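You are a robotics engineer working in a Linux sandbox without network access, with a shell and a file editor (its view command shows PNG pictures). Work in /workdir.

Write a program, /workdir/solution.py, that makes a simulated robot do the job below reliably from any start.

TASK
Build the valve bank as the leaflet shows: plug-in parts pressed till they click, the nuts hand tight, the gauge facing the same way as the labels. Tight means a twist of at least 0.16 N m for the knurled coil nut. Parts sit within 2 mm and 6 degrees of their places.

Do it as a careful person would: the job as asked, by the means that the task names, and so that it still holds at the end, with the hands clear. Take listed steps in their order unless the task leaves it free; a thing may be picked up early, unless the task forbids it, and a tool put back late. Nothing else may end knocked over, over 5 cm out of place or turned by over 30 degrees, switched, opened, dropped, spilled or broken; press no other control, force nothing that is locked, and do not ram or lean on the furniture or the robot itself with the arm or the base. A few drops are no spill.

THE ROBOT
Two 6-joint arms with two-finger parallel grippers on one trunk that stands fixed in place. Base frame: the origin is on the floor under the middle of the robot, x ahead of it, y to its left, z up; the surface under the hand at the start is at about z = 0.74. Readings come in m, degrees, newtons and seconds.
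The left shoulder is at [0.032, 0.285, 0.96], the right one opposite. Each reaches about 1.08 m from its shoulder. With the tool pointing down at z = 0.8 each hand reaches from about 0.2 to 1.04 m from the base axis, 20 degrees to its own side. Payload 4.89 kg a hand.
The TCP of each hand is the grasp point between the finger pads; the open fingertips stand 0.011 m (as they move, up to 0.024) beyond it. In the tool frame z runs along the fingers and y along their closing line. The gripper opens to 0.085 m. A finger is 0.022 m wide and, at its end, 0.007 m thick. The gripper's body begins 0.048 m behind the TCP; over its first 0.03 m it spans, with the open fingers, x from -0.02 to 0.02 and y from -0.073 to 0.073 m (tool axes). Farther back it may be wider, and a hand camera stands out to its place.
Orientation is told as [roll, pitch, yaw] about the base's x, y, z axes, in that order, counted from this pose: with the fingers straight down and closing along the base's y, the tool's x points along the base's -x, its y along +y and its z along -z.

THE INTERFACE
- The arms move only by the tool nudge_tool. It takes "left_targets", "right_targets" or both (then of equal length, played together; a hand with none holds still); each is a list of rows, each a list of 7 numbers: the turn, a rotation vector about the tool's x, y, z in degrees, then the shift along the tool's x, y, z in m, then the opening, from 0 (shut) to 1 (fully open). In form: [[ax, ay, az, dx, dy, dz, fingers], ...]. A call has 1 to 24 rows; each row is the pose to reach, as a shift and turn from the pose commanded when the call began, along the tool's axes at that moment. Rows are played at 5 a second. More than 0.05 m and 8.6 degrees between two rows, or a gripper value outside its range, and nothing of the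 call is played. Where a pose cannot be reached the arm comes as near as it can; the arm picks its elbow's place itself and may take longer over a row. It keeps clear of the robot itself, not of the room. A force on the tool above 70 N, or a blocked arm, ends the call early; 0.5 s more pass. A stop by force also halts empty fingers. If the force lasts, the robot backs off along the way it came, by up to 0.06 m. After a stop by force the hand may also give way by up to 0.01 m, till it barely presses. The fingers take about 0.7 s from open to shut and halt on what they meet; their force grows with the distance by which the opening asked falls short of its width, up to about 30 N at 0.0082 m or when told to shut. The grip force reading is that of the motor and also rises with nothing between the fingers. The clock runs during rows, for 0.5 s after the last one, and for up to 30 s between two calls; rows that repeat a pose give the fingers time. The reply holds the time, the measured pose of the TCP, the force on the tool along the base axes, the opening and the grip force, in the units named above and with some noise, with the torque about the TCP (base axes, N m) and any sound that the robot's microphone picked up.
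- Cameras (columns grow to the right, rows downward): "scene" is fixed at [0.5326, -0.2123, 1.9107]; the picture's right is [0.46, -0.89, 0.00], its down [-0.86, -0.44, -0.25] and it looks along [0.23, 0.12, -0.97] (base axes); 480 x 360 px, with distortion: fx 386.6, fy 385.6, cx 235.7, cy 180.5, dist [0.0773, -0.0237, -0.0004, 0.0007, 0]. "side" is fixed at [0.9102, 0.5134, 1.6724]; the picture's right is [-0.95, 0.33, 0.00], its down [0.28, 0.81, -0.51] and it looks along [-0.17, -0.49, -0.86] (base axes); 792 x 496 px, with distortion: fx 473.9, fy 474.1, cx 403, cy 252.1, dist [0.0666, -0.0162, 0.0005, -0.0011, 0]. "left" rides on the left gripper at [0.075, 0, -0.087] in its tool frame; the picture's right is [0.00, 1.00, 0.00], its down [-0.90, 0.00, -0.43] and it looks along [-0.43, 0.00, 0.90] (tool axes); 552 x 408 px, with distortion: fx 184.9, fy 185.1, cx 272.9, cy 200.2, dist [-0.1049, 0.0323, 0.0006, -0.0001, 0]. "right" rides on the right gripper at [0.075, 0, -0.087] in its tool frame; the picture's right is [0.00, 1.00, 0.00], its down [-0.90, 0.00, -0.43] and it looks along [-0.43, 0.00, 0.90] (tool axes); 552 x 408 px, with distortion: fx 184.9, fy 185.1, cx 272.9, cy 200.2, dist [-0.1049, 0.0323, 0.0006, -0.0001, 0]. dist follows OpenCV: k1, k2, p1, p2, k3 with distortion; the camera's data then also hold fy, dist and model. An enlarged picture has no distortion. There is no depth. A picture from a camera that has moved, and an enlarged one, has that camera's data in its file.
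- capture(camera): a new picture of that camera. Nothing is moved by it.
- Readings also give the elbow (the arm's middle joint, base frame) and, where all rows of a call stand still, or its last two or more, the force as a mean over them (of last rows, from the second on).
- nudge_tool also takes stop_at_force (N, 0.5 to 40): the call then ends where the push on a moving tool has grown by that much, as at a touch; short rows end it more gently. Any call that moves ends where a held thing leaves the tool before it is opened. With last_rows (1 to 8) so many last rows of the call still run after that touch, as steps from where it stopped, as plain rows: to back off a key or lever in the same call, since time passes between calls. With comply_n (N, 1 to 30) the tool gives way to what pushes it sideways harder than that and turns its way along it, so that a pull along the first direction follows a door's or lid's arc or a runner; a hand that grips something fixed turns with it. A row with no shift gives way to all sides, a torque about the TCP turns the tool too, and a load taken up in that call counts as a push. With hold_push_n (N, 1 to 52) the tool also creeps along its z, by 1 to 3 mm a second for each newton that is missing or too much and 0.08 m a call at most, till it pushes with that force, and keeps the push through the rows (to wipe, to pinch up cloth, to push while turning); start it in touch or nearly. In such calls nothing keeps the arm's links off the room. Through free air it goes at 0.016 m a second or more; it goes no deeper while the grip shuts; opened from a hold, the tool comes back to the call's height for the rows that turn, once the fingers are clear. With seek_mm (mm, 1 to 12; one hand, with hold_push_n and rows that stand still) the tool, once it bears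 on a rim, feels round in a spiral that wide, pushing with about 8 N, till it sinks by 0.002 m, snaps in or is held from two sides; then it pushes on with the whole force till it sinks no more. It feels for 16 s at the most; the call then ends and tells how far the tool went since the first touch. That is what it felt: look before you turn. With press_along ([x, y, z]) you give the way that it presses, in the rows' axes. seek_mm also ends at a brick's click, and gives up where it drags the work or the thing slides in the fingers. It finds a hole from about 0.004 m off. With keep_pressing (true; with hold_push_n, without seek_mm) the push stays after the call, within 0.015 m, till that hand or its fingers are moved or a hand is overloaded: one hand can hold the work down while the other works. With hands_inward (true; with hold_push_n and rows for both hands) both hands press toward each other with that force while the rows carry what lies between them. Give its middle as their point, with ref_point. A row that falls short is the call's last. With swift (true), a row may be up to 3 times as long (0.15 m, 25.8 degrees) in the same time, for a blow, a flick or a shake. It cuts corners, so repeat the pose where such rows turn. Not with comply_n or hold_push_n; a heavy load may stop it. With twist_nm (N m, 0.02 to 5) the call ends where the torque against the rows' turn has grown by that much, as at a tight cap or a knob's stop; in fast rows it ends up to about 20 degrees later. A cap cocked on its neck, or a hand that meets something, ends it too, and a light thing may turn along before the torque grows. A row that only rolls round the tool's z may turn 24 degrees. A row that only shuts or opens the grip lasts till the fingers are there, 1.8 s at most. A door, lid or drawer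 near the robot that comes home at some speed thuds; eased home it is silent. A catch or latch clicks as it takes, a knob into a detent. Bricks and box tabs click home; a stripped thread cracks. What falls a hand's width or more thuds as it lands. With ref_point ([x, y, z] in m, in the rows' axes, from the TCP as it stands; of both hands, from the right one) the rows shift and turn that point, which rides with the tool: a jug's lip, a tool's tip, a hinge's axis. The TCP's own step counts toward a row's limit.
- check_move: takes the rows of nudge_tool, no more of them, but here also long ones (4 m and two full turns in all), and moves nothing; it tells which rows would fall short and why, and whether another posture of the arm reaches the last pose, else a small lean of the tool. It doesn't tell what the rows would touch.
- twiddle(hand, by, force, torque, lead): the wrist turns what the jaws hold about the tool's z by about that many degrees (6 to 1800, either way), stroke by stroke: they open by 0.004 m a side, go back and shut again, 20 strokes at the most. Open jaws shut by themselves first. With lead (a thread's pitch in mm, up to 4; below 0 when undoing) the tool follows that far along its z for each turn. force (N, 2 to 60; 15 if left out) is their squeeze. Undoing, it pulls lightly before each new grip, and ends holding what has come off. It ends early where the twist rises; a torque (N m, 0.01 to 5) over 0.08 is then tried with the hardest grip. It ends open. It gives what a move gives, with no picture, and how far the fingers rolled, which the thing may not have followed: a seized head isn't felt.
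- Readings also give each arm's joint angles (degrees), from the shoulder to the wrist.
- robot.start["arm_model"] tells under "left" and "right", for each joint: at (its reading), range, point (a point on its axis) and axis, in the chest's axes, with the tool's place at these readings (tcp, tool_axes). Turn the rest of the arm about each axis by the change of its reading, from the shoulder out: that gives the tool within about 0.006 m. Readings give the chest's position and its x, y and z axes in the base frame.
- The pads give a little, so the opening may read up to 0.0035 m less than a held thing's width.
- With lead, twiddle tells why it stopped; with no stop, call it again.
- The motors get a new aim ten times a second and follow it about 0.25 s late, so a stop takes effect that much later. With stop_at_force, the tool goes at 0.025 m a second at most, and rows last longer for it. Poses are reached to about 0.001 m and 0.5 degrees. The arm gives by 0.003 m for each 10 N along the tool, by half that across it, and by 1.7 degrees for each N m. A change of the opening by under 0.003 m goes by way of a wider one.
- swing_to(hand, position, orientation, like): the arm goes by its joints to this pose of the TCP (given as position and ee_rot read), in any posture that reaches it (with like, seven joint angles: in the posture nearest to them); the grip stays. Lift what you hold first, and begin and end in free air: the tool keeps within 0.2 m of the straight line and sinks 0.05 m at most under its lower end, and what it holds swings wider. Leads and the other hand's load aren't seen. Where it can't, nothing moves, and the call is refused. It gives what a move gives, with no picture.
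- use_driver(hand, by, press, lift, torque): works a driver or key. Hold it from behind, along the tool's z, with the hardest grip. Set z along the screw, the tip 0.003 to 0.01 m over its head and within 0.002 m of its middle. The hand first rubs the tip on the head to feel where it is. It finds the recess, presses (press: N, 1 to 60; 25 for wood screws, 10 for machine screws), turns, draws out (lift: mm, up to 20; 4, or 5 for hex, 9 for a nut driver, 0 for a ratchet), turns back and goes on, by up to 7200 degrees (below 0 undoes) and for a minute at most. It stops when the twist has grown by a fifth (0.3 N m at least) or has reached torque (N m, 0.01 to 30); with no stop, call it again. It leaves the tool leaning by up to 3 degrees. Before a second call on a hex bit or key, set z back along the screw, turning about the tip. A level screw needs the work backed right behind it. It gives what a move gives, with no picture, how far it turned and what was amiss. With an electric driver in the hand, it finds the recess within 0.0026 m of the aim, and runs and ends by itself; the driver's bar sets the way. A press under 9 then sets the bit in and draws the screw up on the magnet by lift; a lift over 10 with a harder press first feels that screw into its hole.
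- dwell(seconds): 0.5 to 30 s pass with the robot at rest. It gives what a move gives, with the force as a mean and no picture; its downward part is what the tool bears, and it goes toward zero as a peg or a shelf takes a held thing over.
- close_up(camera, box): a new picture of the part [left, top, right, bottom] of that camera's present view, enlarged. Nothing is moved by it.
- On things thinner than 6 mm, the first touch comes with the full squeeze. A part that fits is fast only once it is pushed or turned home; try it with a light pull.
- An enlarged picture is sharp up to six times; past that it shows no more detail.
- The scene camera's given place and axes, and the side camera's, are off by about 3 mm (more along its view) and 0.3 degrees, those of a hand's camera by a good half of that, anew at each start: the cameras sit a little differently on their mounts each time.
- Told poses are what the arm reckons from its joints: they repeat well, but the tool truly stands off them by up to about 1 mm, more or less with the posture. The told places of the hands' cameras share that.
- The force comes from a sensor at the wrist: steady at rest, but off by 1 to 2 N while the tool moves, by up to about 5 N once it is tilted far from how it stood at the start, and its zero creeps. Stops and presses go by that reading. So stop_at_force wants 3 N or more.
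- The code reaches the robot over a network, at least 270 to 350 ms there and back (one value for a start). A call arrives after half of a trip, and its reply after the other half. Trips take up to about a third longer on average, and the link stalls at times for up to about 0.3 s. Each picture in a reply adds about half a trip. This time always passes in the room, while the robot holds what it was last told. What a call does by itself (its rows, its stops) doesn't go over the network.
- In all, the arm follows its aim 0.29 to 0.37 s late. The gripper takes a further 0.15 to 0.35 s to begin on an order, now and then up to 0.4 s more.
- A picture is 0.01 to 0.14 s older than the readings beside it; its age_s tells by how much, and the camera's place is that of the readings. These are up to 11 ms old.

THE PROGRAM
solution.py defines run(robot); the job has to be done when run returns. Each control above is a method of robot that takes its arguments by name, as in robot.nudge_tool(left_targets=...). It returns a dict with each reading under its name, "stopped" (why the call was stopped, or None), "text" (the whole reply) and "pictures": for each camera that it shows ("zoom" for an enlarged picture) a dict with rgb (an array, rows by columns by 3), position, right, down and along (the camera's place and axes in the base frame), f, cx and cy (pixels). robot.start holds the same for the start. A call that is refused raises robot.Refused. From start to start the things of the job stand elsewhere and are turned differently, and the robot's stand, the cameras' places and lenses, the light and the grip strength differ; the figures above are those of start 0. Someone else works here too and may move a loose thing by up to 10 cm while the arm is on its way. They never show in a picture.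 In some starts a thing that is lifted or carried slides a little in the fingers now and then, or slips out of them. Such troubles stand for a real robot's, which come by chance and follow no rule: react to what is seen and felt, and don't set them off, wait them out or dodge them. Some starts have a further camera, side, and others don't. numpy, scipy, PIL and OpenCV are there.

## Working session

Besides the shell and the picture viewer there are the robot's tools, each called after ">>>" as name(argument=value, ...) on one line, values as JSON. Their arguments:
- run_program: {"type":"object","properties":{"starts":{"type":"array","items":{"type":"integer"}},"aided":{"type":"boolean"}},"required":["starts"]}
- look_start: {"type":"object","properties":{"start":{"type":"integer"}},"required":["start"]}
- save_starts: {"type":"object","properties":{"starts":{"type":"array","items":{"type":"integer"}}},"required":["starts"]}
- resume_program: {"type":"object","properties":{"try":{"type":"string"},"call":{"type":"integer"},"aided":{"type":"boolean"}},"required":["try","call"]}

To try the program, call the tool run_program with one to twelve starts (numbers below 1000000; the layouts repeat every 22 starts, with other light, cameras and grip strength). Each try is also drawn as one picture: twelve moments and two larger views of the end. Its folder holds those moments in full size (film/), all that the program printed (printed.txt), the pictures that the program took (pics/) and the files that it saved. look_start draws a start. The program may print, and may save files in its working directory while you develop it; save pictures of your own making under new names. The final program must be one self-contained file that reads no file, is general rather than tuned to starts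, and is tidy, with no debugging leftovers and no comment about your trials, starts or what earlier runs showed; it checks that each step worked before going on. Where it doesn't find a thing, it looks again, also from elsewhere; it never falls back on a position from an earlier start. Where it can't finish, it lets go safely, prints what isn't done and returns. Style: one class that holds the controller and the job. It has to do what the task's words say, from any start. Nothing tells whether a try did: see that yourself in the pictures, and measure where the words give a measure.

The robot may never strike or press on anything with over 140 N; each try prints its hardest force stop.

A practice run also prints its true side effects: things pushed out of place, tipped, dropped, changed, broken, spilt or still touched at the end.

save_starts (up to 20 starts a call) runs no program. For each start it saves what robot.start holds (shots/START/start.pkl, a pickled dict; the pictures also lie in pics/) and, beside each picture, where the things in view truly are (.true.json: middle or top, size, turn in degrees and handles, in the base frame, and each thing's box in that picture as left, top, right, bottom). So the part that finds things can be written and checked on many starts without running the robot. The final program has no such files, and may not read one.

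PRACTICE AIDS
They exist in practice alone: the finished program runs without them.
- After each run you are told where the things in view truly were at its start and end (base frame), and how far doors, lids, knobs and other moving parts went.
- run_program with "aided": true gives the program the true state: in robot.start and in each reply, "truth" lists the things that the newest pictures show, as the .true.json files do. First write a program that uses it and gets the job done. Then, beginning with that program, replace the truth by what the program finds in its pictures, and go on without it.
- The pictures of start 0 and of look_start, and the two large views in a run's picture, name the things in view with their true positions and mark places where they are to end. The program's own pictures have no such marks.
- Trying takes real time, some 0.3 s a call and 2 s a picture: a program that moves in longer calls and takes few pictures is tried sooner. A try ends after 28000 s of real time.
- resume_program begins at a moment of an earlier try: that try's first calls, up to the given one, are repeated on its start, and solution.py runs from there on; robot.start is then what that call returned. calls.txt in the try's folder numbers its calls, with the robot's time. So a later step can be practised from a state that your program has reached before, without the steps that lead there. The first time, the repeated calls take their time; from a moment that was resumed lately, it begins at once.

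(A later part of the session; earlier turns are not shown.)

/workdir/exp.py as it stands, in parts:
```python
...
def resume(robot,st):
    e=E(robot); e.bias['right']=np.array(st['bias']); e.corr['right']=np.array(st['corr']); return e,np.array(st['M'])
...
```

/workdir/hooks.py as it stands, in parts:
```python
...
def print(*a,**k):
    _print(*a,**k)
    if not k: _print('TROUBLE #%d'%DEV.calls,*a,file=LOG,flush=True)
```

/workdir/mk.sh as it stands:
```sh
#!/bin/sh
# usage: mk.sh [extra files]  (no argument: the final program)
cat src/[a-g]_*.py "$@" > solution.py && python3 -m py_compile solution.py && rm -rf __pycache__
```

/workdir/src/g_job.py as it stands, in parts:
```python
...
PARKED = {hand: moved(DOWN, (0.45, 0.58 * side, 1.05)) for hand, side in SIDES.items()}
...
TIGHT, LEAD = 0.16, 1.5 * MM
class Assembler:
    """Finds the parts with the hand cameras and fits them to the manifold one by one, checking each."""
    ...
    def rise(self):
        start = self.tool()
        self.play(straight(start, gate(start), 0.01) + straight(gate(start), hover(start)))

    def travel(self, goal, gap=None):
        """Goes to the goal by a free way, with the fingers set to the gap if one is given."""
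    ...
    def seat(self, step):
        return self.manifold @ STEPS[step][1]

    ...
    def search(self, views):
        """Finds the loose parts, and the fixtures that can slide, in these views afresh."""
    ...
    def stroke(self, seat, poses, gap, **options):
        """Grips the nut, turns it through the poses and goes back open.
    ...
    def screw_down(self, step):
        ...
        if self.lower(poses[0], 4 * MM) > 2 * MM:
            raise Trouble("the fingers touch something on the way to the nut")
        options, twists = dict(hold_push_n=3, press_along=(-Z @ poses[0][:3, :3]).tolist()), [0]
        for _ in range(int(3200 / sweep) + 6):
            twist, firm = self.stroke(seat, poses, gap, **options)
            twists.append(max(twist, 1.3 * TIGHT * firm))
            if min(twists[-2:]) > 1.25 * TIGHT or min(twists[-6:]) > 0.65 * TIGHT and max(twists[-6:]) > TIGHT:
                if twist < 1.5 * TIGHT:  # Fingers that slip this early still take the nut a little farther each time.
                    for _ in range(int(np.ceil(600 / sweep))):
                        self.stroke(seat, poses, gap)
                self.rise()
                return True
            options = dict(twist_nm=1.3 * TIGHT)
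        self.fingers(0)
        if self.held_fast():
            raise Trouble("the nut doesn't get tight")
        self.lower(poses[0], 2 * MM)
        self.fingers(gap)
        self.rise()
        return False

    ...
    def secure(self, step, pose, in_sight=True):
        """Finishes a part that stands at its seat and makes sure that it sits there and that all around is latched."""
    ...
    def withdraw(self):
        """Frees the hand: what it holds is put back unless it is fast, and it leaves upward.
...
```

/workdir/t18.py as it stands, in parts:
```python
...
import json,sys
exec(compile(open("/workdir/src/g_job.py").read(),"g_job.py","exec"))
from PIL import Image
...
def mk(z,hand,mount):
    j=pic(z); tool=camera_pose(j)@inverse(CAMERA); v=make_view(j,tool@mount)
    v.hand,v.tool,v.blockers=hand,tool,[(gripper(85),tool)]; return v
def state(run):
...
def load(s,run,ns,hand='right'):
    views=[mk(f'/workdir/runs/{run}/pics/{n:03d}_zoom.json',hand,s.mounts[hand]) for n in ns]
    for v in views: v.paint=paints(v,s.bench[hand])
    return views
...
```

View /tmp/sil.png

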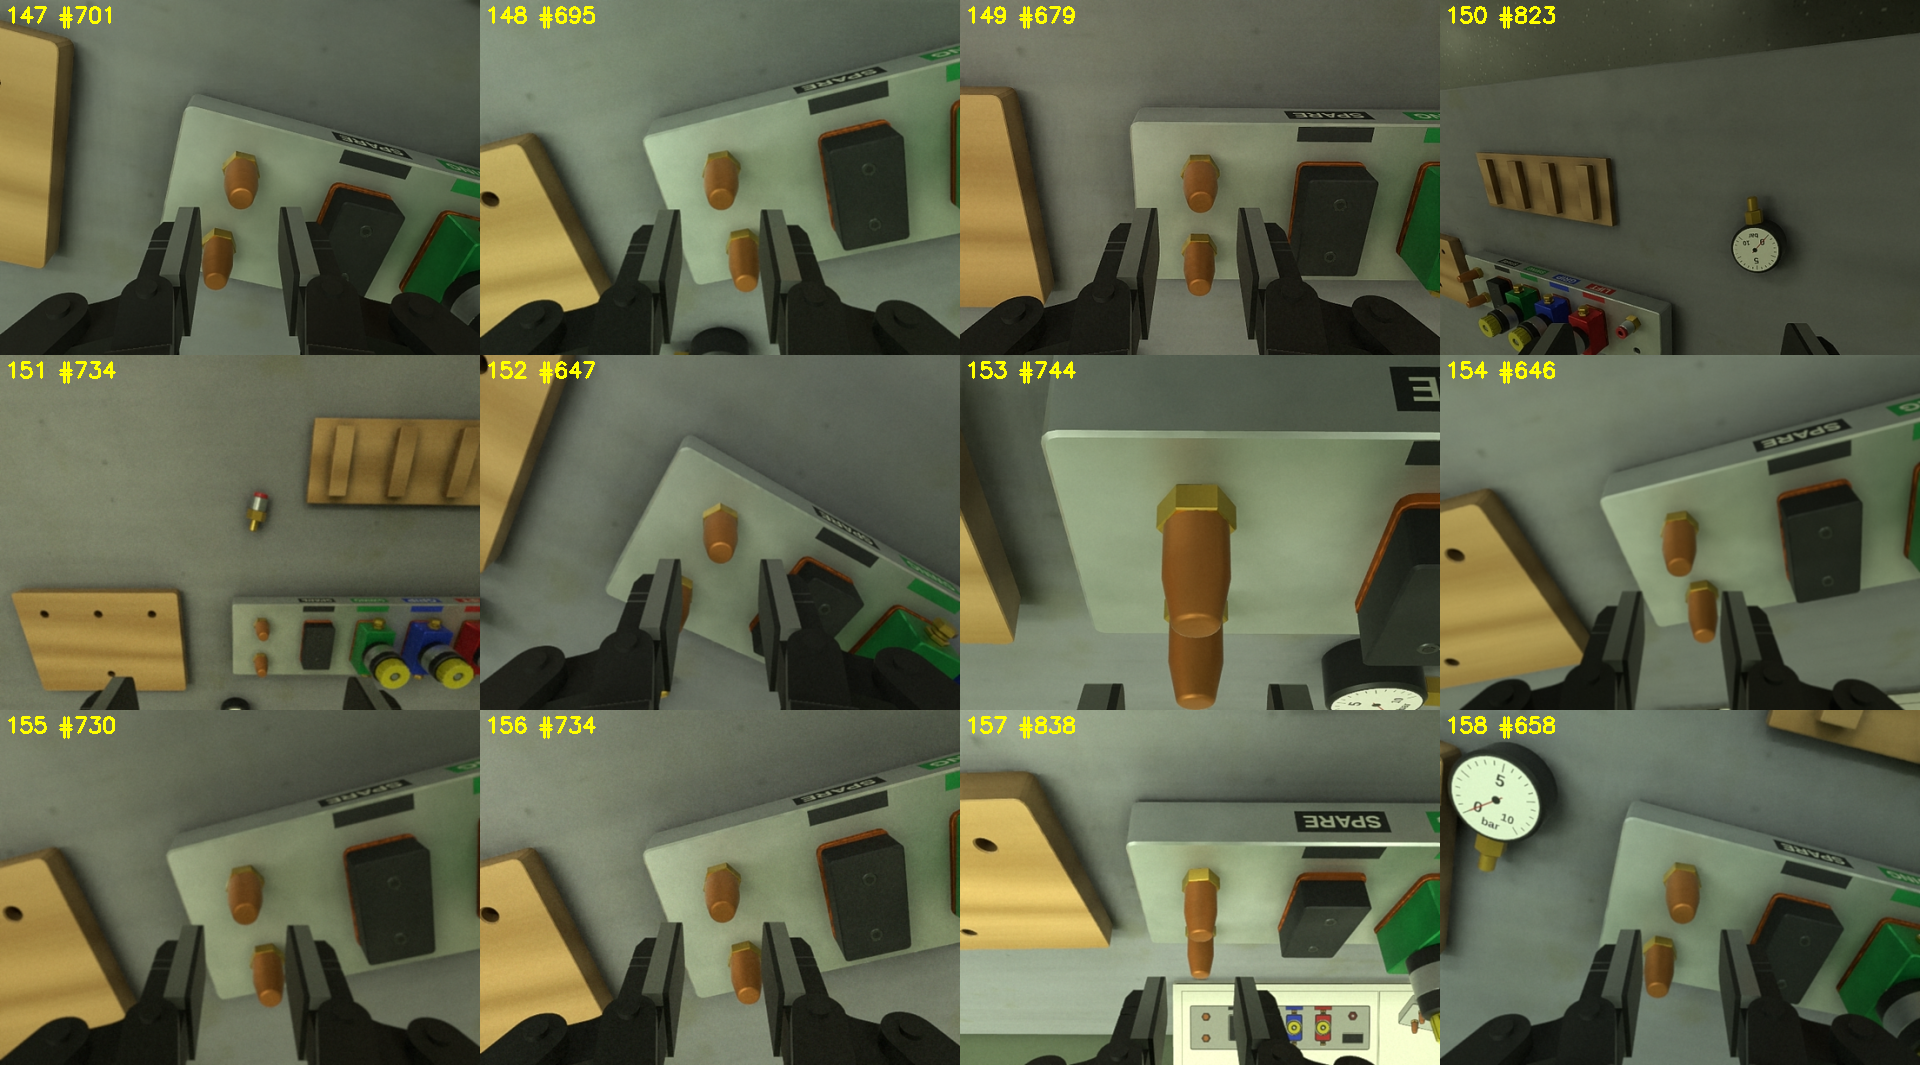

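```bash
cd /workdir; python3 - <<'EOF'
import json,glob
r='runs/041_start157/'
calls=[l.split() for l in open(r+'calls.txt')]
zs=sorted(glob.glob(r+'pics/*_zoom.json'))
zi=iter(zs); out=[]; n=0; 
for c in calls:
    if c[-1]=='close_up':
        z=next(zi); j=json.load(open(z))
        if 520<float(c[1])<1100: print(c[0],c[1],'after',n,'moves',z.split('/')[-1][:3],j['position'],int(j['f']))
        n=0
    else: n+=1
EOF
```

```text
296 523.5 after 2 moves 336 [0.8266, 0.2707, 0.861] 664
298 526.3 after 1 moves 338 [0.8265, 0.2701, 0.8612] 659
302 532.8 after 3 moves 342 [0.6853, 0.0513, 0.9054] 659
310 554.4 after 7 moves 351 [0.6725, 0.0508, 0.8987] 898
313 559.1 after 2 moves 354 [0.6736, 0.0525, 0.8534] 664
315 562.3 after 1 moves 356 [0.6737, 0.0521, 0.8533] 659
318 567.7 after 2 moves 359 [0.8249, -0.1919, 0.9661] 659
319 568.4 after 0 moves 360 [0.8249, -0.192, 0.9661] 524
325 579.5 after 5 moves 367 [0.8249, -0.1915, 0.9541] 499
326 580.5 after 0 moves 368 [0.825, -0.1915, 0.954] 889
329 587.5 after 2 moves 371 [0.6126, 0.0562, 0.8708] 1080
332 592.0 after 2 moves 374 [0.6116, 0.054, 0.8243] 868
334 594.4 after 1 moves 376 [0.6115, 0.0533, 0.8237] 867
337 599.8 after 2 moves 379 [0.8735, -0.1304, 0.9374] 867
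338 600.4 after 0 moves 380 [0.8734, -0.1304, 0.9375] 453
347 621.6 after 8 moves 390 [0.9065, -0.1334, 0.9373] 453
392 741.2 after 44 moves 438 [0.9056, -0.1333, 0.9581] 480
393 742.2 after 0 moves 439 [0.9056, -0.1334, 0.9581] 1092
396 749.3 after 2 moves 442 [0.8078, -0.0333, 0.9788] 538
406 767.6 after 9 moves 453 [0.8071, -0.0323, 0.9759] 536
407 768.8 after 0 moves 454 [0.8071, -0.0323, 0.9758] 1094
409 770.7 after 1 moves 456 [0.808, -0.0327, 0.9788] 538
418 787.6 after 8 moves 465 [0.8074, -0.0328, 0.9768] 532
419 788.9 after 0 moves 466 [0.8073, -0.0327, 0.9768] 1093
422 793.8 after 2 moves 470 [0.8048, -0.0335, 1.0149] 343
424 797.1 after 1 moves 472 [0.8546, -0.1667, 0.9944] 344
426 800.8 after 1 moves 474 [0.7371, -0.0318, 0.9808] 343
428 804.1 after 1 moves 476 [0.7383, 0.0804, 0.9519] 341
430 807.6 after 1 moves 478 [0.8048, -0.0327, 1.015] 343
435 821.9 after 4 moves 483 [0.6482, 0.1059, 1.0647] 341
441 840.9 after 5 moves 490 [0.9061, -0.1343, 0.937] 453
507 1017.0 after 65 moves 559 [0.9061, -0.1336, 0.9577] 483
508 1018.0 after 0 moves 560 [0.9061, -0.1335, 0.9578] 1092
511 1024.7 after 2 moves 563 [0.6269, -0.0467, 0.8812] 1094
514 1029.5 after 2 moves 566 [0.6243, -0.0433, 0.837] 867
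516 1031.6 after 1 moves 568 [0.6243, -0.0432, 0.8371] 866
519 1037.0 after 2 moves 571 [0.834, -0.155, 0.9515] 866
520 1037.6 after 0 moves 572 [0.834, -0.155, 0.9515] 488
528 1056.7 after 7 moves 581 [0.918, -0.1727, 0.9581] 507
```

```bash
cd /workdir; python3 - <<'EOF'
import cv2,numpy as np
r='runs/041_start157/pics/'
ims=[]
for n in (379,390,438,439,454,466,490,559,560):
    im=cv2.resize(cv2.imread(r+'%03d_zoom.png'%n),(552,408)); cv2.putText(im,str(n),(5,25),0,0.9,(0,255,255),2); ims.append(im)
cv2.imwrite('/tmp/p.png',np.vstack([np.hstack(ims[i:i+3]) for i in (0,3,6)]))
EOF
sed -n 338,394p runs/041_start157/calls.txt | awk '{printf "%s:%s ",$1,$2}'; echo; echo; sed -n 441,508p runs/041_start157/calls.txt | awk '{printf "%s:%s ",$1,$2}'
```

```text
338:600.4 339:603.2 340:605.2 341:607.8 342:611.2 343:612.8 344:614.3 345:616.5 346:621.3 347:621.6 348:624.4 349:626.0 350:630.1 351:631.7 352:635.9 353:637.4 354:642.4 355:644.0 356:648.1 357:649.7 358:655.0 359:656.2 360:657.8 361:662.1 362:663.9 363:669.4 364:670.6 365:672.2 366:676.4 367:677.6 368:679.2 369:683.5 370:685.1 371:689.2 372:690.3 373:691.9 374:696.2 375:697.9 376:702.1 377:703.7 378:707.8 379:709.4 380:713.6 381:715.3 382:719.5 383:721.2 384:725.4 385:726.6 386:727.7 387:729.3 388:733.4 389:735.0 390:739.2 391:740.9 392:741.2 393:742.2 394:744.6 

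441:840.9 442:844.0 443:845.2 444:847.0 445:851.1 446:852.7 447:856.9 448:858.5 449:863.8 450:865.6 451:869.8 452:871.4 453:875.6 454:877.1 455:881.5 456:883.1 457:888.5 458:890.2 459:894.5 460:896.1 461:901.0 462:902.5 463:906.7 464:908.2 465:913.2 466:914.7 467:918.9 468:920.6 469:925.6 470:927.4 471:931.6 472:933.1 473:936.4 474:938.2 475:939.8 476:943.1 477:944.9 478:946.5 479:948.3 480:949.8 481:952.2 482:953.9 483:958.1 484:959.7 485:963.9 486:965.2 487:966.8 488:971.0 489:972.6 490:976.8 491:978.3 492:982.5 493:984.0 494:988.2 495:989.3 496:990.5 497:992.2 498:996.6 499:998.0 500:1002.2 501:1003.4 502:1004.9 503:1009.1 504:1011.0 505:1015.1 506:1016.7 507:1017.0 508:1018.0 
```

View /tmp/p.png

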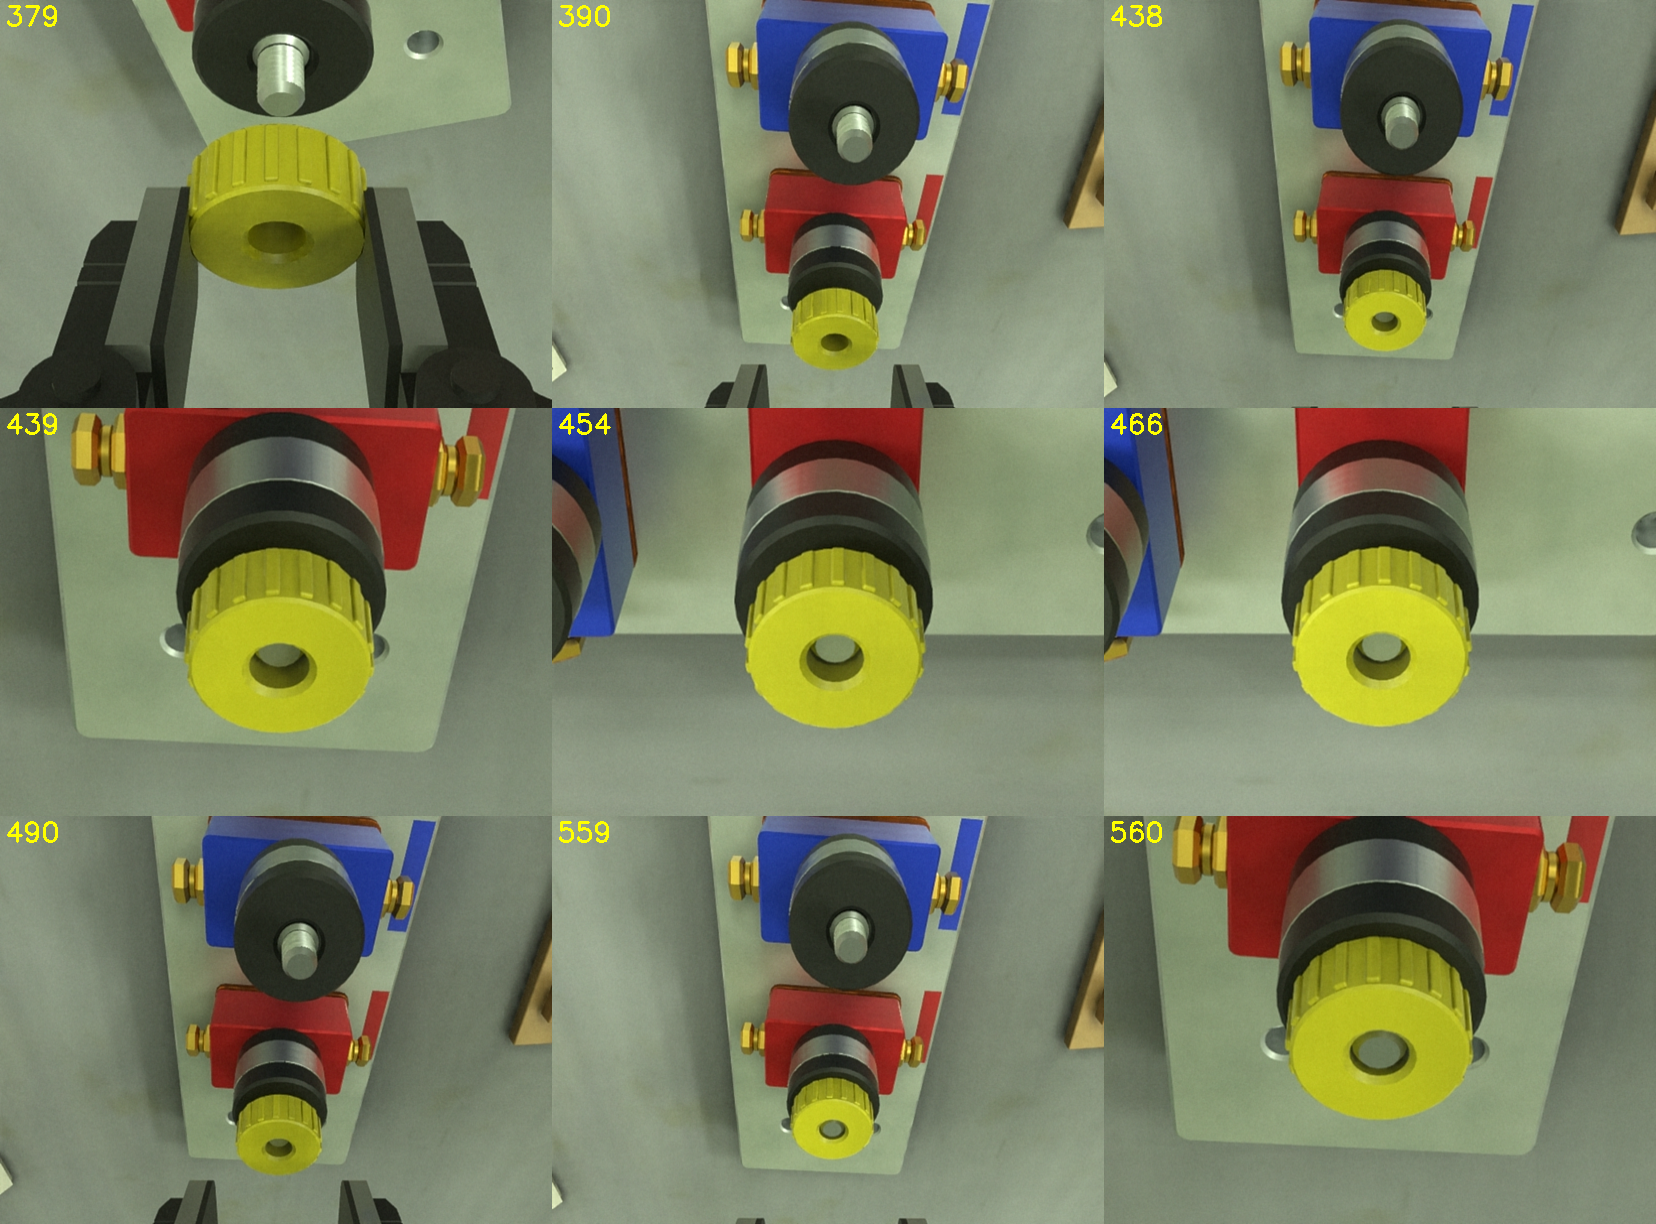

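```bash
cd /workdir; cat hooks.py | head -70; ls runs | tail -70 | tr '\n' ' '; grep -l -i "twist\|stroke" runs/*/log.txt | tail -30 | tr '\n' ' '
```

```text
# ======== development hooks
import pickle,time,traceback,sys,os
np.set_printoptions(precision=1,suppress=True,linewidth=200)
NAMES={id(v):k for k,v in SHAPES.items()}; NAMES.update({id(MANIFOLD):'manifold',id(RACK):'rack',id(HOLDER):'holder',id(LEAFLET):'leaflet'}); FITLOG=open('fits.pkl','wb')
LOG=open('log.txt','w'); DEV=Record(n=0,calls=0,last=None,chaos=0,drops=Counter(),t0=time.time())
def log(*a): print(*a,file=LOG,flush=True)
def draw(view,form,pose,s=1.5,im=None):
    if im is None: im=cv2.resize(view.rgb[:,:,::-1],None,fx=s,fy=s,interpolation=cv2.INTER_CUBIC)
    for u in model_edges(view,form,pose)[1]: cv2.circle(im,(int(round(((u[0]+.5)*s-.5)*16)),int(round(((u[1]+.5)*s-.5)*16))),10,(0,255,255),-1,cv2.LINE_AA,4)
    return im
def hook(name):
    def deco(f):
        old=getattr(Assembler,name); setattr(Assembler,name,lambda s,*a,**k:f(old,s,*a,**k)); return f
    return deco
def callers(n):
    f=sys._getframe(2); who=[]
    while f and len(who)<n:
        if f.f_code.co_name[0] not in '_<' and f.f_code.co_name not in('play','nudge','best_of'): who.append(f.f_code.co_name)
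        f=f.f_back
    return who
def dump(s,name,**more):
    state={k:v for k,v in vars(s).items() if k not in('robot','lenses','fixtures','reading')}
    state['reading']={k:v for k,v in s.reading.items() if k!='pictures'}
    state['fixtures']=[(NAMES[id(f)],p) for f,p in s.fixtures]
    state['lenses']={h:{k:(v if k!='rgb' else np.zeros(v.shape[:2]+(0,))) for k,v in L.items()} for h,L in s.lenses.items()}
    pickle.dump({**state,**more},open('%s%04d.pkl'%(name,DEV.calls),'wb'))
@hook('nudge')
def _(old,s,rows,**k):
    old(s,rows,**k); DEV.calls+=1; r=s.reading; h=s.hand
    log('  #%d %.0fs'%(DEV.calls,r['time']),'<'.join(callers(3)),h[0],np.array(r[h+'_position'])*1000,np.array(r[h+'_ee_rot']),'F',np.array(r[h+'_wrist_force']),'Tz',r[h+'_ft_torque'][2],'gap %.1f'%(r[h+'_finger_gap']*1000),r[h+'_gripper_force'],r.get('heard') or '',(r['stopped'] or '')[:110])
@hook('look')
def _(old,s,*a):
    v=old(s,*a); DEV.calls+=1; v.n=DEV.calls; v.gap=s.sense('finger_gap'); return v
_fit=fit
def fit(views,form,pose,spread,axes=np.eye(4),reaches=(10,6,4,3,2,2)):
    T,q=_fit(views,form,pose,spread,axes,reaches)
    if len(views)==1 and not hasattr(views[0],'paint') and hasattr(views[0],'n'):
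        v=views[0]; name=NAMES.get(id(form),'pads'); key=(v.n,name)
        if DEV.last is None or DEV.last[0]!=key:
            pickle.dump(dict(n=v.n,name=name,pose=v.pose,tool=v.tool,focal=v.focal,centre=v.centre,gap=v.gap,hand=v.hand,who=callers(5),
                blockers=[(NAMES.get(id(f),'gripper'),p) for f,p in v.blockers],start=pose,spread=spread,axes=axes,reaches=reaches,got=T,share=q),FITLOG); FITLOG.flush()
        if DEV.last is None or DEV.last[0]!=key or q>DEV.last[1]:
            DEV.last=(key,q)
            if name not in('manifold','pads') or q<0.7: cv2.imwrite('o%04d_%s.jpg'%(v.n,name.replace(' ','')),draw(v,form,T))
            log('    fit#%d'%v.n,name,'%.2f'%q,T[:3,3]*1000,'d',(carry(T,form.middle)-carry(pose,form.middle))*1000,rotation_between(pose,T))
    return T,q
@hook('take')
def _(old,s,m):
    dump(s,'state')
    a,b=m.source@m.grip.pose,m.target.pose@m.grip.pose
    log('TAKE after #%d'%DEV.calls,m.part.kind+'T'*m.part.tumbled,m.hand,m.source[:3,3]*1000,'->',m.target.pose[:3,3]*1000,'seat' if m.target.seat else 'stop','tilt %.0f>%.0f w%.0f gc%.1f'%(angle_of(-a[2,2]),angle_of(-b[2,2]),m.grip.width*1000,m.grip.cost),'slack',m.taking*1000,m.leaving*1000,'cost %.2f'%m.cost,m.moves)
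    return old(s,m)
@hook('make_room')
def _(old,s,p,g):
    dump(s,'state'); log('ROOM #%d'%DEV.calls,p.kind); return old(s,p,g)
@hook('drag')
def _(old,s,p):
    log('DRAG #%d'%DEV.calls,brief(s,p)); n=len(s.drags)
    try: return old(s,p)
    finally: log('DRAGGED',[(w*1000).round() for _,w in s.drags[n:]])
@hook('height_in_seat')
def _(old,s,*a):
    r=old(s,*a); log('HEIGHT',STEPS[a[0]][0],round(r*1000,1),'due',s.clicks_due); return r
@hook('follow_slip')
def _(old,s,*k):
    a=s.load.pose; r=old(s,*k); b=s.load.pose; m=SHAPES[s.load.kind].middle
    if a is not b: log('SLIP',k,s.load.kind,(carry(b,m)-carry(a,m))*1000,rotation_between(a,b))
    return r
@hook('twist_about')
028_start91 028_start92 029_start100 029_start101 029_start102 029_start103 029_start104 029_start105 029_start106 029_start107 029_start108 029_start109 029_start110 029_start78 030_start111 030_start112 030_start113 030_start114 030_start115 030_start116 030_start117 030_start118 030_start119 030_start120 030_start121 030_start122 031_start122 032_start122 033_start122 034_start123 034_start124 034_start125 034_start126 034_start127 034_start128 034_start129 034_start130 034_start131 034_start132 034_start133 034_start134 035_start135 035_start136 035_start137 035_start138 035_start139 035_start140 035_start141 035_start142 035_start143 035_start144 035_start145 035_start146 036_start136 037_start136 038_start136 039_start136 040_start136 041_start147 041_start148 041_start149 041_start150 041_start151 041_start152 041_start153 041_start154 041_start155 041_start156 041_start157 041_start158 runs/024_start76/log.txt runs/024_start77/log.txt runs/024_start80/log.txt runs/024_start81/log.txt runs/025_start77/log.txt runs/026_start76/log.txt runs/027_start77/log.txt runs/028_start71/log.txt runs/028_start79/log.txt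 runs/028_start82/log.txt runs/028_start83/log.txt runs/028_start84/log.txt runs/028_start85/log.txt runs/028_start86/log.txt runs/028_start87/log.txt runs/028_start88/log.txt runs/028_start91/log.txt runs/028_start92/log.txt runs/029_start100/log.txt runs/029_start101/log.txt runs/029_start102/log.txt runs/029_start103/log.txt runs/029_start104/log.txt runs/029_start105/log.txt runs/029_start106/log.txt runs/029_start107/log.txt runs/029_start108/log.txt runs/029_start109/log.txt runs/029_start110/log.txt runs/029_start78/log.txt 
```

```bash
cd /workdir; sed -n 70,110p hooks.py; grep -i "stroke" runs/029_start100/log.txt | grep -v "#" | head -5; cat res.py
```

```text
@hook('twist_about')
def _(old,s,p):
    r=old(s,p); log('    twist %.3f'%r); return r
@hook('held_fast')
def _(old,s):
    r=old(s); log('FAST',r); return r
def brief(s,p):
    L=inverse(s.manifold)@p.pose; m=SHAPES[p.kind].middle
    return '%s%s %s up%s m%.2f'%(p.kind,'T'*p.tumbled,(carry(L,m)*1000).round().astype(int).tolist(),L[:3,2].round(2).tolist(),p.merit)
@hook('search')
def _(old,s,views):
    dump(s,'search',views=[dict(n=v.n,pose=v.pose,tool=v.tool,focal=v.focal,centre=v.centre,gap=v.gap,hand=v.hand) for v in views])
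    before=list(s.loose); t=time.time(); old(s,views)
    new=[p for p in s.loose if all(q.kind!=p.kind or length((q.pose-p.pose)[:3,3])>0.003 for q in before)]
    log('SEARCH #%d'%DEV.calls,len(views),'views %.0fs'%(time.time()-t),'new:',[brief(s,p) for p in new],'low:',[brief(s,p) for p in s.loose if p.merit<0.55 and all(p is not q for q in new)],'missing',s.missing())
    if len(views)<8:
        ims=[]
        for v in views[:5]:
            im=draw(v,SHAPES['nut'],shift(z=-9),1)
            for p in new: draw(v,SHAPES[p.kind],p.pose,1,im)
            ims.append(im)
        if ims: cv2.imwrite('r%04d.jpg'%DEV.calls,np.hstack(ims))
@hook('withdraw')
def _(old,s):
    log('WITHDRAW'); return old(s)
@hook('complete')
def _(old,s,step):
    log('STEP %d'%(step+1),STEPS[step][0],'#%d real %.0fs'%(DEV.calls,time.time()-DEV.t0)); return old(s,step)
_print=print
def print(*a,**k):
    _print(*a,**k)
    if not k: _print('TROUBLE #%d'%DEV.calls,*a,file=LOG,flush=True)
"""res.py RUN CALL [steps] [name]: builds a solution.py that goes on from a logged state"""
import sys,base64,subprocess
run,n=sys.argv[1],int(sys.argv[2]); steps=int(sys.argv[3]) if len(sys.argv)>3 else 1; name=sys.argv[4] if len(sys.argv)>4 else 'state'
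blob=base64.b64encode(open(f'/workdir/runs/{run}/{name}{n:04d}.pkl','rb').read()).decode()
open('/tmp/resume.py','w').write(f"""
import base64
def run(robot):
    d=pickle.loads(base64.b64decode({blob!r})); s=Assembler.__new__(Assembler); s.drags=[]; d.pop('views',0); vars(s).update(d)
    for p in s.loose: p.one_way=getattr(p,'one_way',False)
    F={{'manifold':MANIFOLD,'rack':RACK,'holder':HOLDER,'leaflet':LEAFLET}}; s.fixtures=[(F[k],p) for k,p in d['fixtures']]
    s.robot=robot; DEV.calls={n}
    try:
        for step in range(s.fitted,min(s.fitted+{steps},18)): s.complete(step)
    except LookupError as e: print('Stopped',e)
    s.withdraw(); s.travel(PARKED[s.hand])
""")
subprocess.run(['./mk.sh','hooks.py','/tmp/resume.py'],check=True)
```

```bash
cd /workdir; cat > t24.py <<'EOF'
import sys,re,glob
for f in sorted(glob.glob('runs/02[89]_*/log.txt')):
    L=open(f).read().split('\n'); seq=[]; tw=[]; firm=False; grip=0; out=[]
    for l in L:
        if l.startswith('STEP') or l.startswith('HEIGHT'):
            if seq: out.append(' '.join(seq[-11:])+'  (n%d; early max %.2f, firm %d) '%(len(seq),max([float(x.rstrip('*')) for x in seq[:8]]),sum(x.endswith('*') for x in seq[:8]))+l[:16]); seq=[]
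        if 'stroke' in l and 'torque' in l: firm=True
        if 'fingers<stroke' in l:
            m=re.search(r'gap \S+ (\S+)',l); grip=max(grip,float(m.group(1)))
        if l.strip().startswith('twist '):
            tw.append(float(l.split()[1]))
            if len(tw)==2: seq.append('%.2f'%(tw[0]-tw[1])+'*'*firm); tw=[]; firm=False
    print(f[5:-8],'grip',grip); print('\n'.join('    '+o for o in out))
EOF
python3 t24.py
```

```text
028_start71 grip 29.6
    0.02 0.02 0.04 0.03 0.02 0.04 0.01 0.06 0.02 0.21* 0.25*  (n13; early max 0.04, firm 0) HEIGHT nut -0.4 
    0.03 0.02 0.03 0.01 0.03 0.22* 0.19* 0.23 0.21 0.21 0.19  (n17; early max 0.05, firm 0) HEIGHT nut -0.1 
    0.04 0.03 0.02 0.02 0.03 0.02 0.02 0.02 0.04 0.20* 0.25*  (n13; early max 0.04, firm 0) HEIGHT nut 0.0 d
028_start78 grip 0

028_start79 grip 30.3
    0.02 0.02 0.03 0.02 0.03 -0.02 0.04 0.01 0.02 0.22* 0.27*  (n13; early max 0.03, firm 0) HEIGHT nut -0.3 
    0.02 -0.01 0.03 0.00 0.03 0.19* 0.19* 0.17 0.17 0.19 0.15  (n17; early max 0.05, firm 0) HEIGHT nut -0.0 
    0.01 -0.01 0.00 0.01 -0.01 0.01 0.03 0.03 0.02 0.20* 0.27*  (n13; early max 0.03, firm 0) HEIGHT nut 0.1 d
028_start82 grip 27.3
    0.03 0.03 0.03 0.03 0.03 0.02 0.02 0.02 0.04 0.25* 0.26*  (n13; early max 0.03, firm 0) HEIGHT nut -0.4 
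    0.02 0.02 0.03 0.03 0.03 0.02 0.00 0.03 0.01 0.24* 0.29*  (n13; early max 0.03, firm 0) HEIGHT nut -0.2 
    0.02 0.01 0.02 0.02 0.03 0.19* 0.19* 0.26 0.27 0.25 0.24  (n17; early max 0.04, firm 0) HEIGHT nut 0.2 d
028_start83 grip 29.4
    0.02 0.03 0.03 0.01 0.02 0.01 0.01 0.02 0.01 0.29* 0.25*  (n13; early max 0.03, firm 0) HEIGHT nut 0.1 d
    0.03 0.01 0.04 0.02 0.04 0.01 0.03 0.02 0.02 0.23* 0.28*  (n13; early max 0.04, firm 0) HEIGHT nut -0.1 
    0.05 0.01 0.02 0.03 0.03 0.02 0.03 0.02 0.02 0.26* 0.26*  (n13; early max 0.05, firm 0) HEIGHT nut 0.2 d
028_start84 grip 20.8
    0.03 0.05 0.03 0.02 0.03 0.19* 0.18* 0.20 0.21 0.21 0.22  (n17; early max 0.05, firm 0) HEIGHT nut 0.1 d
    0.03 -0.01 0.02 0.04 0.02 0.23* 0.21* 0.18 0.17 0.17 0.15  (n17; early max 0.04, firm 0) HEIGHT nut 0.1 d
    0.01 0.02 0.04 0.02 0.03 0.17* 0.17* 0.17 0.19 0.15 0.18  (n17; early max 0.05, firm 0) HEIGHT nut 0.2 d
028_start85 grip 44.5
    0.01 0.03 0.02 0.01 0.02 0.03 0.02 0.01 0.03 0.43* 0.42*  (n18; early max 0.04, firm 0) HEIGHT nut 0.2 d
    0.04 0.02 0.05 0.04 0.03 0.02 0.03 0.02 0.03 0.37* 0.48*  (n13; early max 0.05, firm 0) HEIGHT nut 0.0 d
    0.01 0.01 0.03 0.03 0.05 0.00 0.03 0.01 0.01 0.45* 0.38*  (n13; early max 0.05, firm 0) HEIGHT nut 0.1 d
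028_start86 grip 26.4
    0.02 -0.01 -0.00 0.02 0.01 0.17* 0.23* 0.24 0.18 0.18 0.18  (n17; early max 0.05, firm 0) HEIGHT nut -0.1 
    0.02 0.00 0.03 0.01 0.03 0.17* 0.14* 0.17 0.17 0.13 0.13  (n17; early max 0.02, firm 0) HEIGHT nut 0.1 d
    0.03 0.03 0.03 0.02 0.03 0.21* 0.18* 0.17 0.20 0.17 0.18  (n17; early max 0.04, firm 0) HEIGHT nut -0.1 
028_start87 grip 28.6
    0.02 0.02 0.02 0.02 0.02 0.03 0.02 0.02 0.02 0.25* 0.31*  (n13; early max 0.04, firm 0) HEIGHT nut 0.1 d
    0.01 0.03 0.03 0.03 0.04 0.01 0.02 0.03 -0.01 0.29* 0.30*  (n13; early max 0.04, firm 0) HEIGHT nut 0.3 d
    0.03 0.03 0.02 0.02 0.01 0.02 0.02 0.01 0.02 0.20* 0.29*  (n13; early max 0.04, firm 0) HEIGHT nut -0.1 
028_start88 grip 40.7
    0.01 0.01 0.02 0.04 0.00 0.04 0.03 0.05 0.01 0.34* 0.38*  (n13; early max 0.04, firm 0) HEIGHT nut 0.1 d
    0.03 0.02 0.03 0.04 0.02 0.02 0.04 0.02 0.02 0.38* 0.29*  (n13; early max 0.04, firm 0) HEIGHT nut 0.5 d
    0.02 0.01 0.03 0.02 0.02 0.00 0.00 0.02 0.00 0.41* 0.30*  (n13; early max 0.03, firm 0) HEIGHT nut 0.6 d
028_start91 grip 37.5
    0.02 0.05 -0.01 0.03 0.04 0.02 0.03 -0.00 0.03 0.39* 0.30*  (n18; early max 0.03, firm 0) HEIGHT nut -0.2 
    0.01 0.03 0.02 0.01 0.03 0.01 0.03 0.06 0.01 0.39* 0.40*  (n13; early max 0.03, firm 0) HEIGHT nut 0.0 d
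    0.05 0.01 0.01 0.02 0.03 0.01 0.03 0.02 0.02 0.32* 0.40*  (n13; early max 0.05, firm 0) HEIGHT nut -0.1 
028_start92 grip 26.8
    0.02 0.03 0.02 0.02 0.02 0.22* 0.24* 0.23 0.20 0.19 0.19  (n17; early max 0.04, firm 0) HEIGHT nut 0.1 d
    0.02 0.02 0.04 0.02 0.03 0.03 0.03 0.04 0.03 0.19* 0.25*  (n13; early max 0.04, firm 0) HEIGHT nut 0.2 d
    0.04 0.02 0.03 0.02 0.02 0.02 0.03 0.02 0.03 0.26* 0.26*  (n13; early max 0.04, firm 0) HEIGHT nut -0.0 
029_start100 grip 43.3
    0.05 0.02 0.01 0.03 0.02 0.02 0.02 0.03 0.02 0.34* 0.37*  (n13; early max 0.05, firm 0) HEIGHT nut -0.1 
    0.02 0.01 0.03 0.01 0.03 0.05 0.05 0.04 0.02 0.40* 0.30*  (n13; early max 0.05, firm 0) HEIGHT nut 0.2 d
    0.04 0.06 0.03 0.03 0.03 0.03 0.03 0.04 0.01 0.40* 0.38*  (n13; early max 0.06, firm 0) HEIGHT nut -0.1 
029_start101 grip 28.4
    0.01 0.00 0.03 0.01 0.01 0.02 0.03 0.01 0.03 0.18* 0.25*  (n13; early max 0.03, firm 0) HEIGHT nut 0.1 d
    0.01 0.03 -0.01 0.04 -0.01 0.19* 0.22* 0.23 0.19 0.18 0.19  (n17; early max 0.03, firm 0) HEIGHT nut -0.0 
    0.01 0.00 0.03 -0.01 0.03 -0.00 0.02 0.05 0.01 0.26* 0.28*  (n13; early max 0.03, firm 0) HEIGHT nut 0.6 d
029_start102 grip 29.6
    0.01 -0.03 0.04 0.03 0.02 0.04 0.03 0.01 0.04 0.20* 0.25*  (n13; early max 0.04, firm 0) HEIGHT nut 0.1 d
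    0.01 -0.01 0.03 0.04 0.01 0.17* 0.21* 0.18 0.24 0.19 0.21  (n17; early max 0.05, firm 0) HEIGHT nut 0.1 d
    0.05 0.02 0.05 0.01 0.05 0.22* 0.17* 0.23 0.16 0.20 0.17  (n17; early max 0.05, firm 0) HEIGHT nut 2.3 d
029_start103 grip 22.4
    0.01 0.02 0.03 0.02 0.03 0.21* 0.21* 0.20 0.20 0.20 0.19  (n17; early max 0.03, firm 0) HEIGHT nut -0.1 
    0.03 0.02 0.03 0.02 0.04 0.17* 0.23* 0.21 0.22 0.17 0.21  (n17; early max 0.04, firm 0) HEIGHT nut -0.0 
    0.02 0.02 0.04 0.02 0.03 0.17* 0.19* 0.16 0.18 0.16 0.15  (n17; early max 0.04, firm 0) HEIGHT nut 0.1 d
029_start104 grip 40.5
    0.02 0.04 0.03 0.03 0.02 0.02 0.03 0.02 0.06 0.52* 0.39*  (n13; early max 0.04, firm 0) HEIGHT nut -0.1 
    0.04 0.02 0.01 0.03 0.02 0.00 0.01 0.02 0.02 0.44* 0.46*  (n13; early max 0.04, firm 0) HEIGHT nut -0.0 
    0.02 0.04 0.04 0.01 0.03 0.02 0.01 0.03 0.01 0.35* 0.47*  (n13; early max 0.04, firm 0) HEIGHT nut 0.1 d
029_start105 grip 24.3
    0.02 0.02 0.01 -0.02 0.02 0.16* 0.13* 0.16 0.15 0.13 0.13  (n17; early max 0.04, firm 0) HEIGHT nut -0.0 
    0.03 0.03 0.00 0.04 0.02 0.19* 0.21* 0.17 0.20 0.21 0.17  (n17; early max 0.03, firm 0) HEIGHT nut -0.0 
    0.04 0.01 -0.01 0.02 0.03 0.18* 0.18* 0.16 0.19 0.19 0.15  (n17; early max 0.04, firm 0) HEIGHT nut -0.0 
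029_start106 grip 22.5
    0.01 0.01 0.01 0.13* 0.16 0.14* 0.17* 0.13 0.16 0.17 0.18  (n19; early max 0.03, firm 0) HEIGHT nut -0.2 
    0.01 0.03 0.04 0.01 -0.01 0.16* 0.16* 0.13 0.16 0.16 0.10  (n17; early max 0.04, firm 0) HEIGHT nut 0.1 d
    0.02 0.04 0.02 -0.01 0.01 0.20* 0.19* 0.17 0.15 0.14 0.13  (n17; early max 0.04, firm 0) HEIGHT nut 0.1 d
029_start107 grip 45.4
    0.00 0.00 0.03 0.02 0.05 0.03 0.04 0.06 0.00 0.42* 0.38*  (n18; early max 0.04, firm 0) HEIGHT nut -0.2 
    0.01 0.02 0.03 0.02 0.01 0.01 0.02 0.01 0.02 0.38* 0.38*  (n13; early max 0.04, firm 0) HEIGHT nut -0.3 
    0.06 0.03 0.03 0.01 0.04 0.02 0.02 0.03 0.01 0.36* 0.38*  (n13; early max 0.06, firm 0) HEIGHT nut 0.4 d
029_start108 grip 28.4
    0.00 0.04 -0.01 0.00 0.02 0.24* 0.19* 0.19 0.19 0.19 0.18  (n17; early max 0.04, firm 0) HEIGHT nut 0.1 d
    0.03 0.03 0.04 0.02 0.01 0.05 0.00 0.04 0.02 0.17* 0.25*  (n13; early max 0.05, firm 0) HEIGHT nut 0.0 d
    0.02 0.03 0.03 0.01 0.02 0.02 0.01 0.00 0.01 0.20* 0.29*  (n13; early max 0.05, firm 0) HEIGHT nut 0.2 d
029_start109 grip 37.6
    0.03 0.02 0.04 0.03 0.02 0.03 0.05 0.02 0.03 0.32* 0.32*  (n13; early max 0.04, firm 0) HEIGHT nut 0.1 d
    0.02 0.02 0.02 0.03 0.02 0.04 0.03 0.01 0.03 0.39* 0.29*  (n13; early max 0.04, firm 0) HEIGHT nut -0.0 
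    0.02 0.01 0.04 0.03 0.02 0.06 0.01 0.03 0.02 0.38* 0.35*  (n13; early max 0.06, firm 0) HEIGHT nut 0.0 d
029_start110 grip 29.6
    0.01 0.03 0.01 0.02 -0.01 0.03 0.01 0.00 0.01 0.24* 0.27*  (n13; early max 0.03, firm 0) HEIGHT nut -0.5 
    0.00 0.04 0.03 0.03 0.03 0.02 0.03 0.04 0.02 0.26* 0.26*  (n13; early max 0.04, firm 0) HEIGHT nut -0.1 
    0.03 0.02 0.04 0.01 0.00 0.03 0.02 0.03 0.02 0.36* 0.26*  (n13; early max 0.04, firm 0) HEIGHT nut 0.1 d
029_start78 grip 22.7
    0.02 0.02 0.04 0.01 -0.01 0.15* 0.16* 0.11 0.15 0.17 0.20  (n17; early max 0.04, firm 0) HEIGHT nut 0.1 d
    0.03 0.03 0.03 0.03 0.03 0.20* 0.20 0.20 0.20 0.17 0.18  (n17; early max 0.05, firm 0) HEIGHT nut 0.5 d
    0.03 0.03 0.02 0.01 0.05 0.16* 0.17* 0.20 0.16 0.16 0.14  (n17; early max 0.04, firm 0) HEIGHT nut 0.5 d
```

```bash
cd /workdir; python3 - <<'EOF'
p='src/g_job.py'; s=open(p).read()
old='''                    for _ in range(int(np.ceil(600 / sweep))):
                        self.stroke(seat, poses, gap)
                self.rise()
                return True
'''
new='''                    twists = [self.stroke(seat, poses, gap)[0] for _ in range(int(np.ceil(600 / sweep)))]
                if np.median(twists[-3:]) > 0.6 * TIGHT:
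                    self.rise()
                    return True
'''
assert old in s; open(p,'w').write(s.replace(old,new))
EOF
cat > t25.py <<'EOF'
from t18 import *
import base64,subprocess
s,_=state('041_start157')
names={id(MANIFOLD):'MANIFOLD',id(RACK):'RACK',id(HOLDER):'HOLDER',id(LEAFLET):'LEAFLET'}
blob=base64.b64encode(pickle.dumps(dict(mounts=s.mounts,bench=s.bench,manifold=s.manifold,fx=[(names[id(f)],p) for f,p in s.fixtures]))).decode()
open('/tmp/resume.py','w').write(f"""
import base64
def run(robot):
    start=dict(robot.start); start['pictures']={{h:robot.capture(camera=h)['pictures'][h] for h in SIDES}}
    class R:
        def __getattr__(s,k): return start if k=='start' else getattr(robot,k)
    s=Assembler(R()); d=pickle.loads(base64.b64decode({blob!r})); fx=d.pop('fx'); vars(s).update(d)
    s.fixtures=[(globals()[k],p) for k,p in fx]; s.fitted=11; s.gaps['right']=start['right_finger_gap']
    s.secure(11,s.seat(11)); s.withdraw(); s.travel(PARKED[s.hand])
""")
subprocess.run(['./mk.sh','hooks.py','/tmp/resume.py'],check=True)
EOF
python3 t25.py
```

```text
(no output)
```

>>> resume_program(try="041_start157", call=345)

```text
start 157: the program ran to its end; ended at 911 s after 111 calls; force stops 0; side effects: none; picture: runs/042_start157/film.png
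truly, at the start (base frame, m): valve gasket middle [0.751, -0.046, 0.758], turned -82.0 degrees; valve gasket middle [0.759, -0.101, 0.758], turned -82.0 degrees; valve gasket middle [0.766, -0.157, 0.758], turned -82.0 degrees; valve gasket middle [0.774, -0.212, 0.758], turned -82.0 degrees; solenoid coil middle [0.788, 0.225, 0.755], turned -2.0 degrees; solenoid coil middle [0.902, 0.269, 0.755], turned -74.0 degrees; solenoid coil middle [0.817, 0.106, 0.755], turned 101.0 degrees; plug-in valve middle [1.021, -0.107, 0.773], turned 168.0 degrees; plug-in valve middle [0.676, 0.327, 0.773], turned -4.0 degrees; plug-in valve middle [1.003, 0.139, 0.773], turned -92.0 degrees; knurled coil nut middle [0.98, 0.34, 0.746], turned 178.0 degrees; knurled coil nut middle [0.699, 0.105, 0.746], turned -45.0 degrees; knurled coil nut middle [0.673, 0.033, 0.746], turned 13.0 degrees; blanking block middle [0.746, -0.429, 0.748], turned -92.0 degrees; manifold gauge middle [0.714, -0.406, 0.757], turned -139.0 degrees; supply coupling middle [0.783, -0.485, 0.758], turned 47.0 degrees
truly, at the end (base frame, m): valve gasket middle [0.899, -0.207, 0.77], turned -90.0 degrees; valve gasket middle [0.9, -0.15, 0.77], turned -90.0 degrees; valve gasket middle [0.899, -0.033, 0.77], turned -91.0 degrees; valve gasket middle [0.9, -0.092, 0.77], turned -90.0 degrees; solenoid coil middle [0.899, -0.092, 0.812], turned 26.0 degrees; solenoid coil middle [0.899, -0.15, 0.812], turned -43.0 degrees; solenoid coil middle [0.899, -0.034, 0.812], turned 58.0 degrees; plug-in valve middle [0.9, -0.033, 0.804], turned 89.0 degrees; plug-in valve middle [0.899, -0.091, 0.805], turned -90.0 degrees; plug-in valve middle [0.899, -0.15, 0.805], turned -90.0 degrees; knurled coil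 nut middle [0.98, 0.34, 0.746], turned 178.0 degrees; knurled coil nut middle [0.9, -0.033, 0.833], turned -22.0 degrees; knurled coil nut middle [0.673, 0.033, 0.746], turned 13.0 degrees; blanking block middle [0.899, -0.207, 0.779], turned 90.0 degrees; manifold gauge middle [0.714, -0.406, 0.757], turned -139.0 degrees; supply coupling middle [0.783, -0.485, 0.758], turned 47.0 degrees
```

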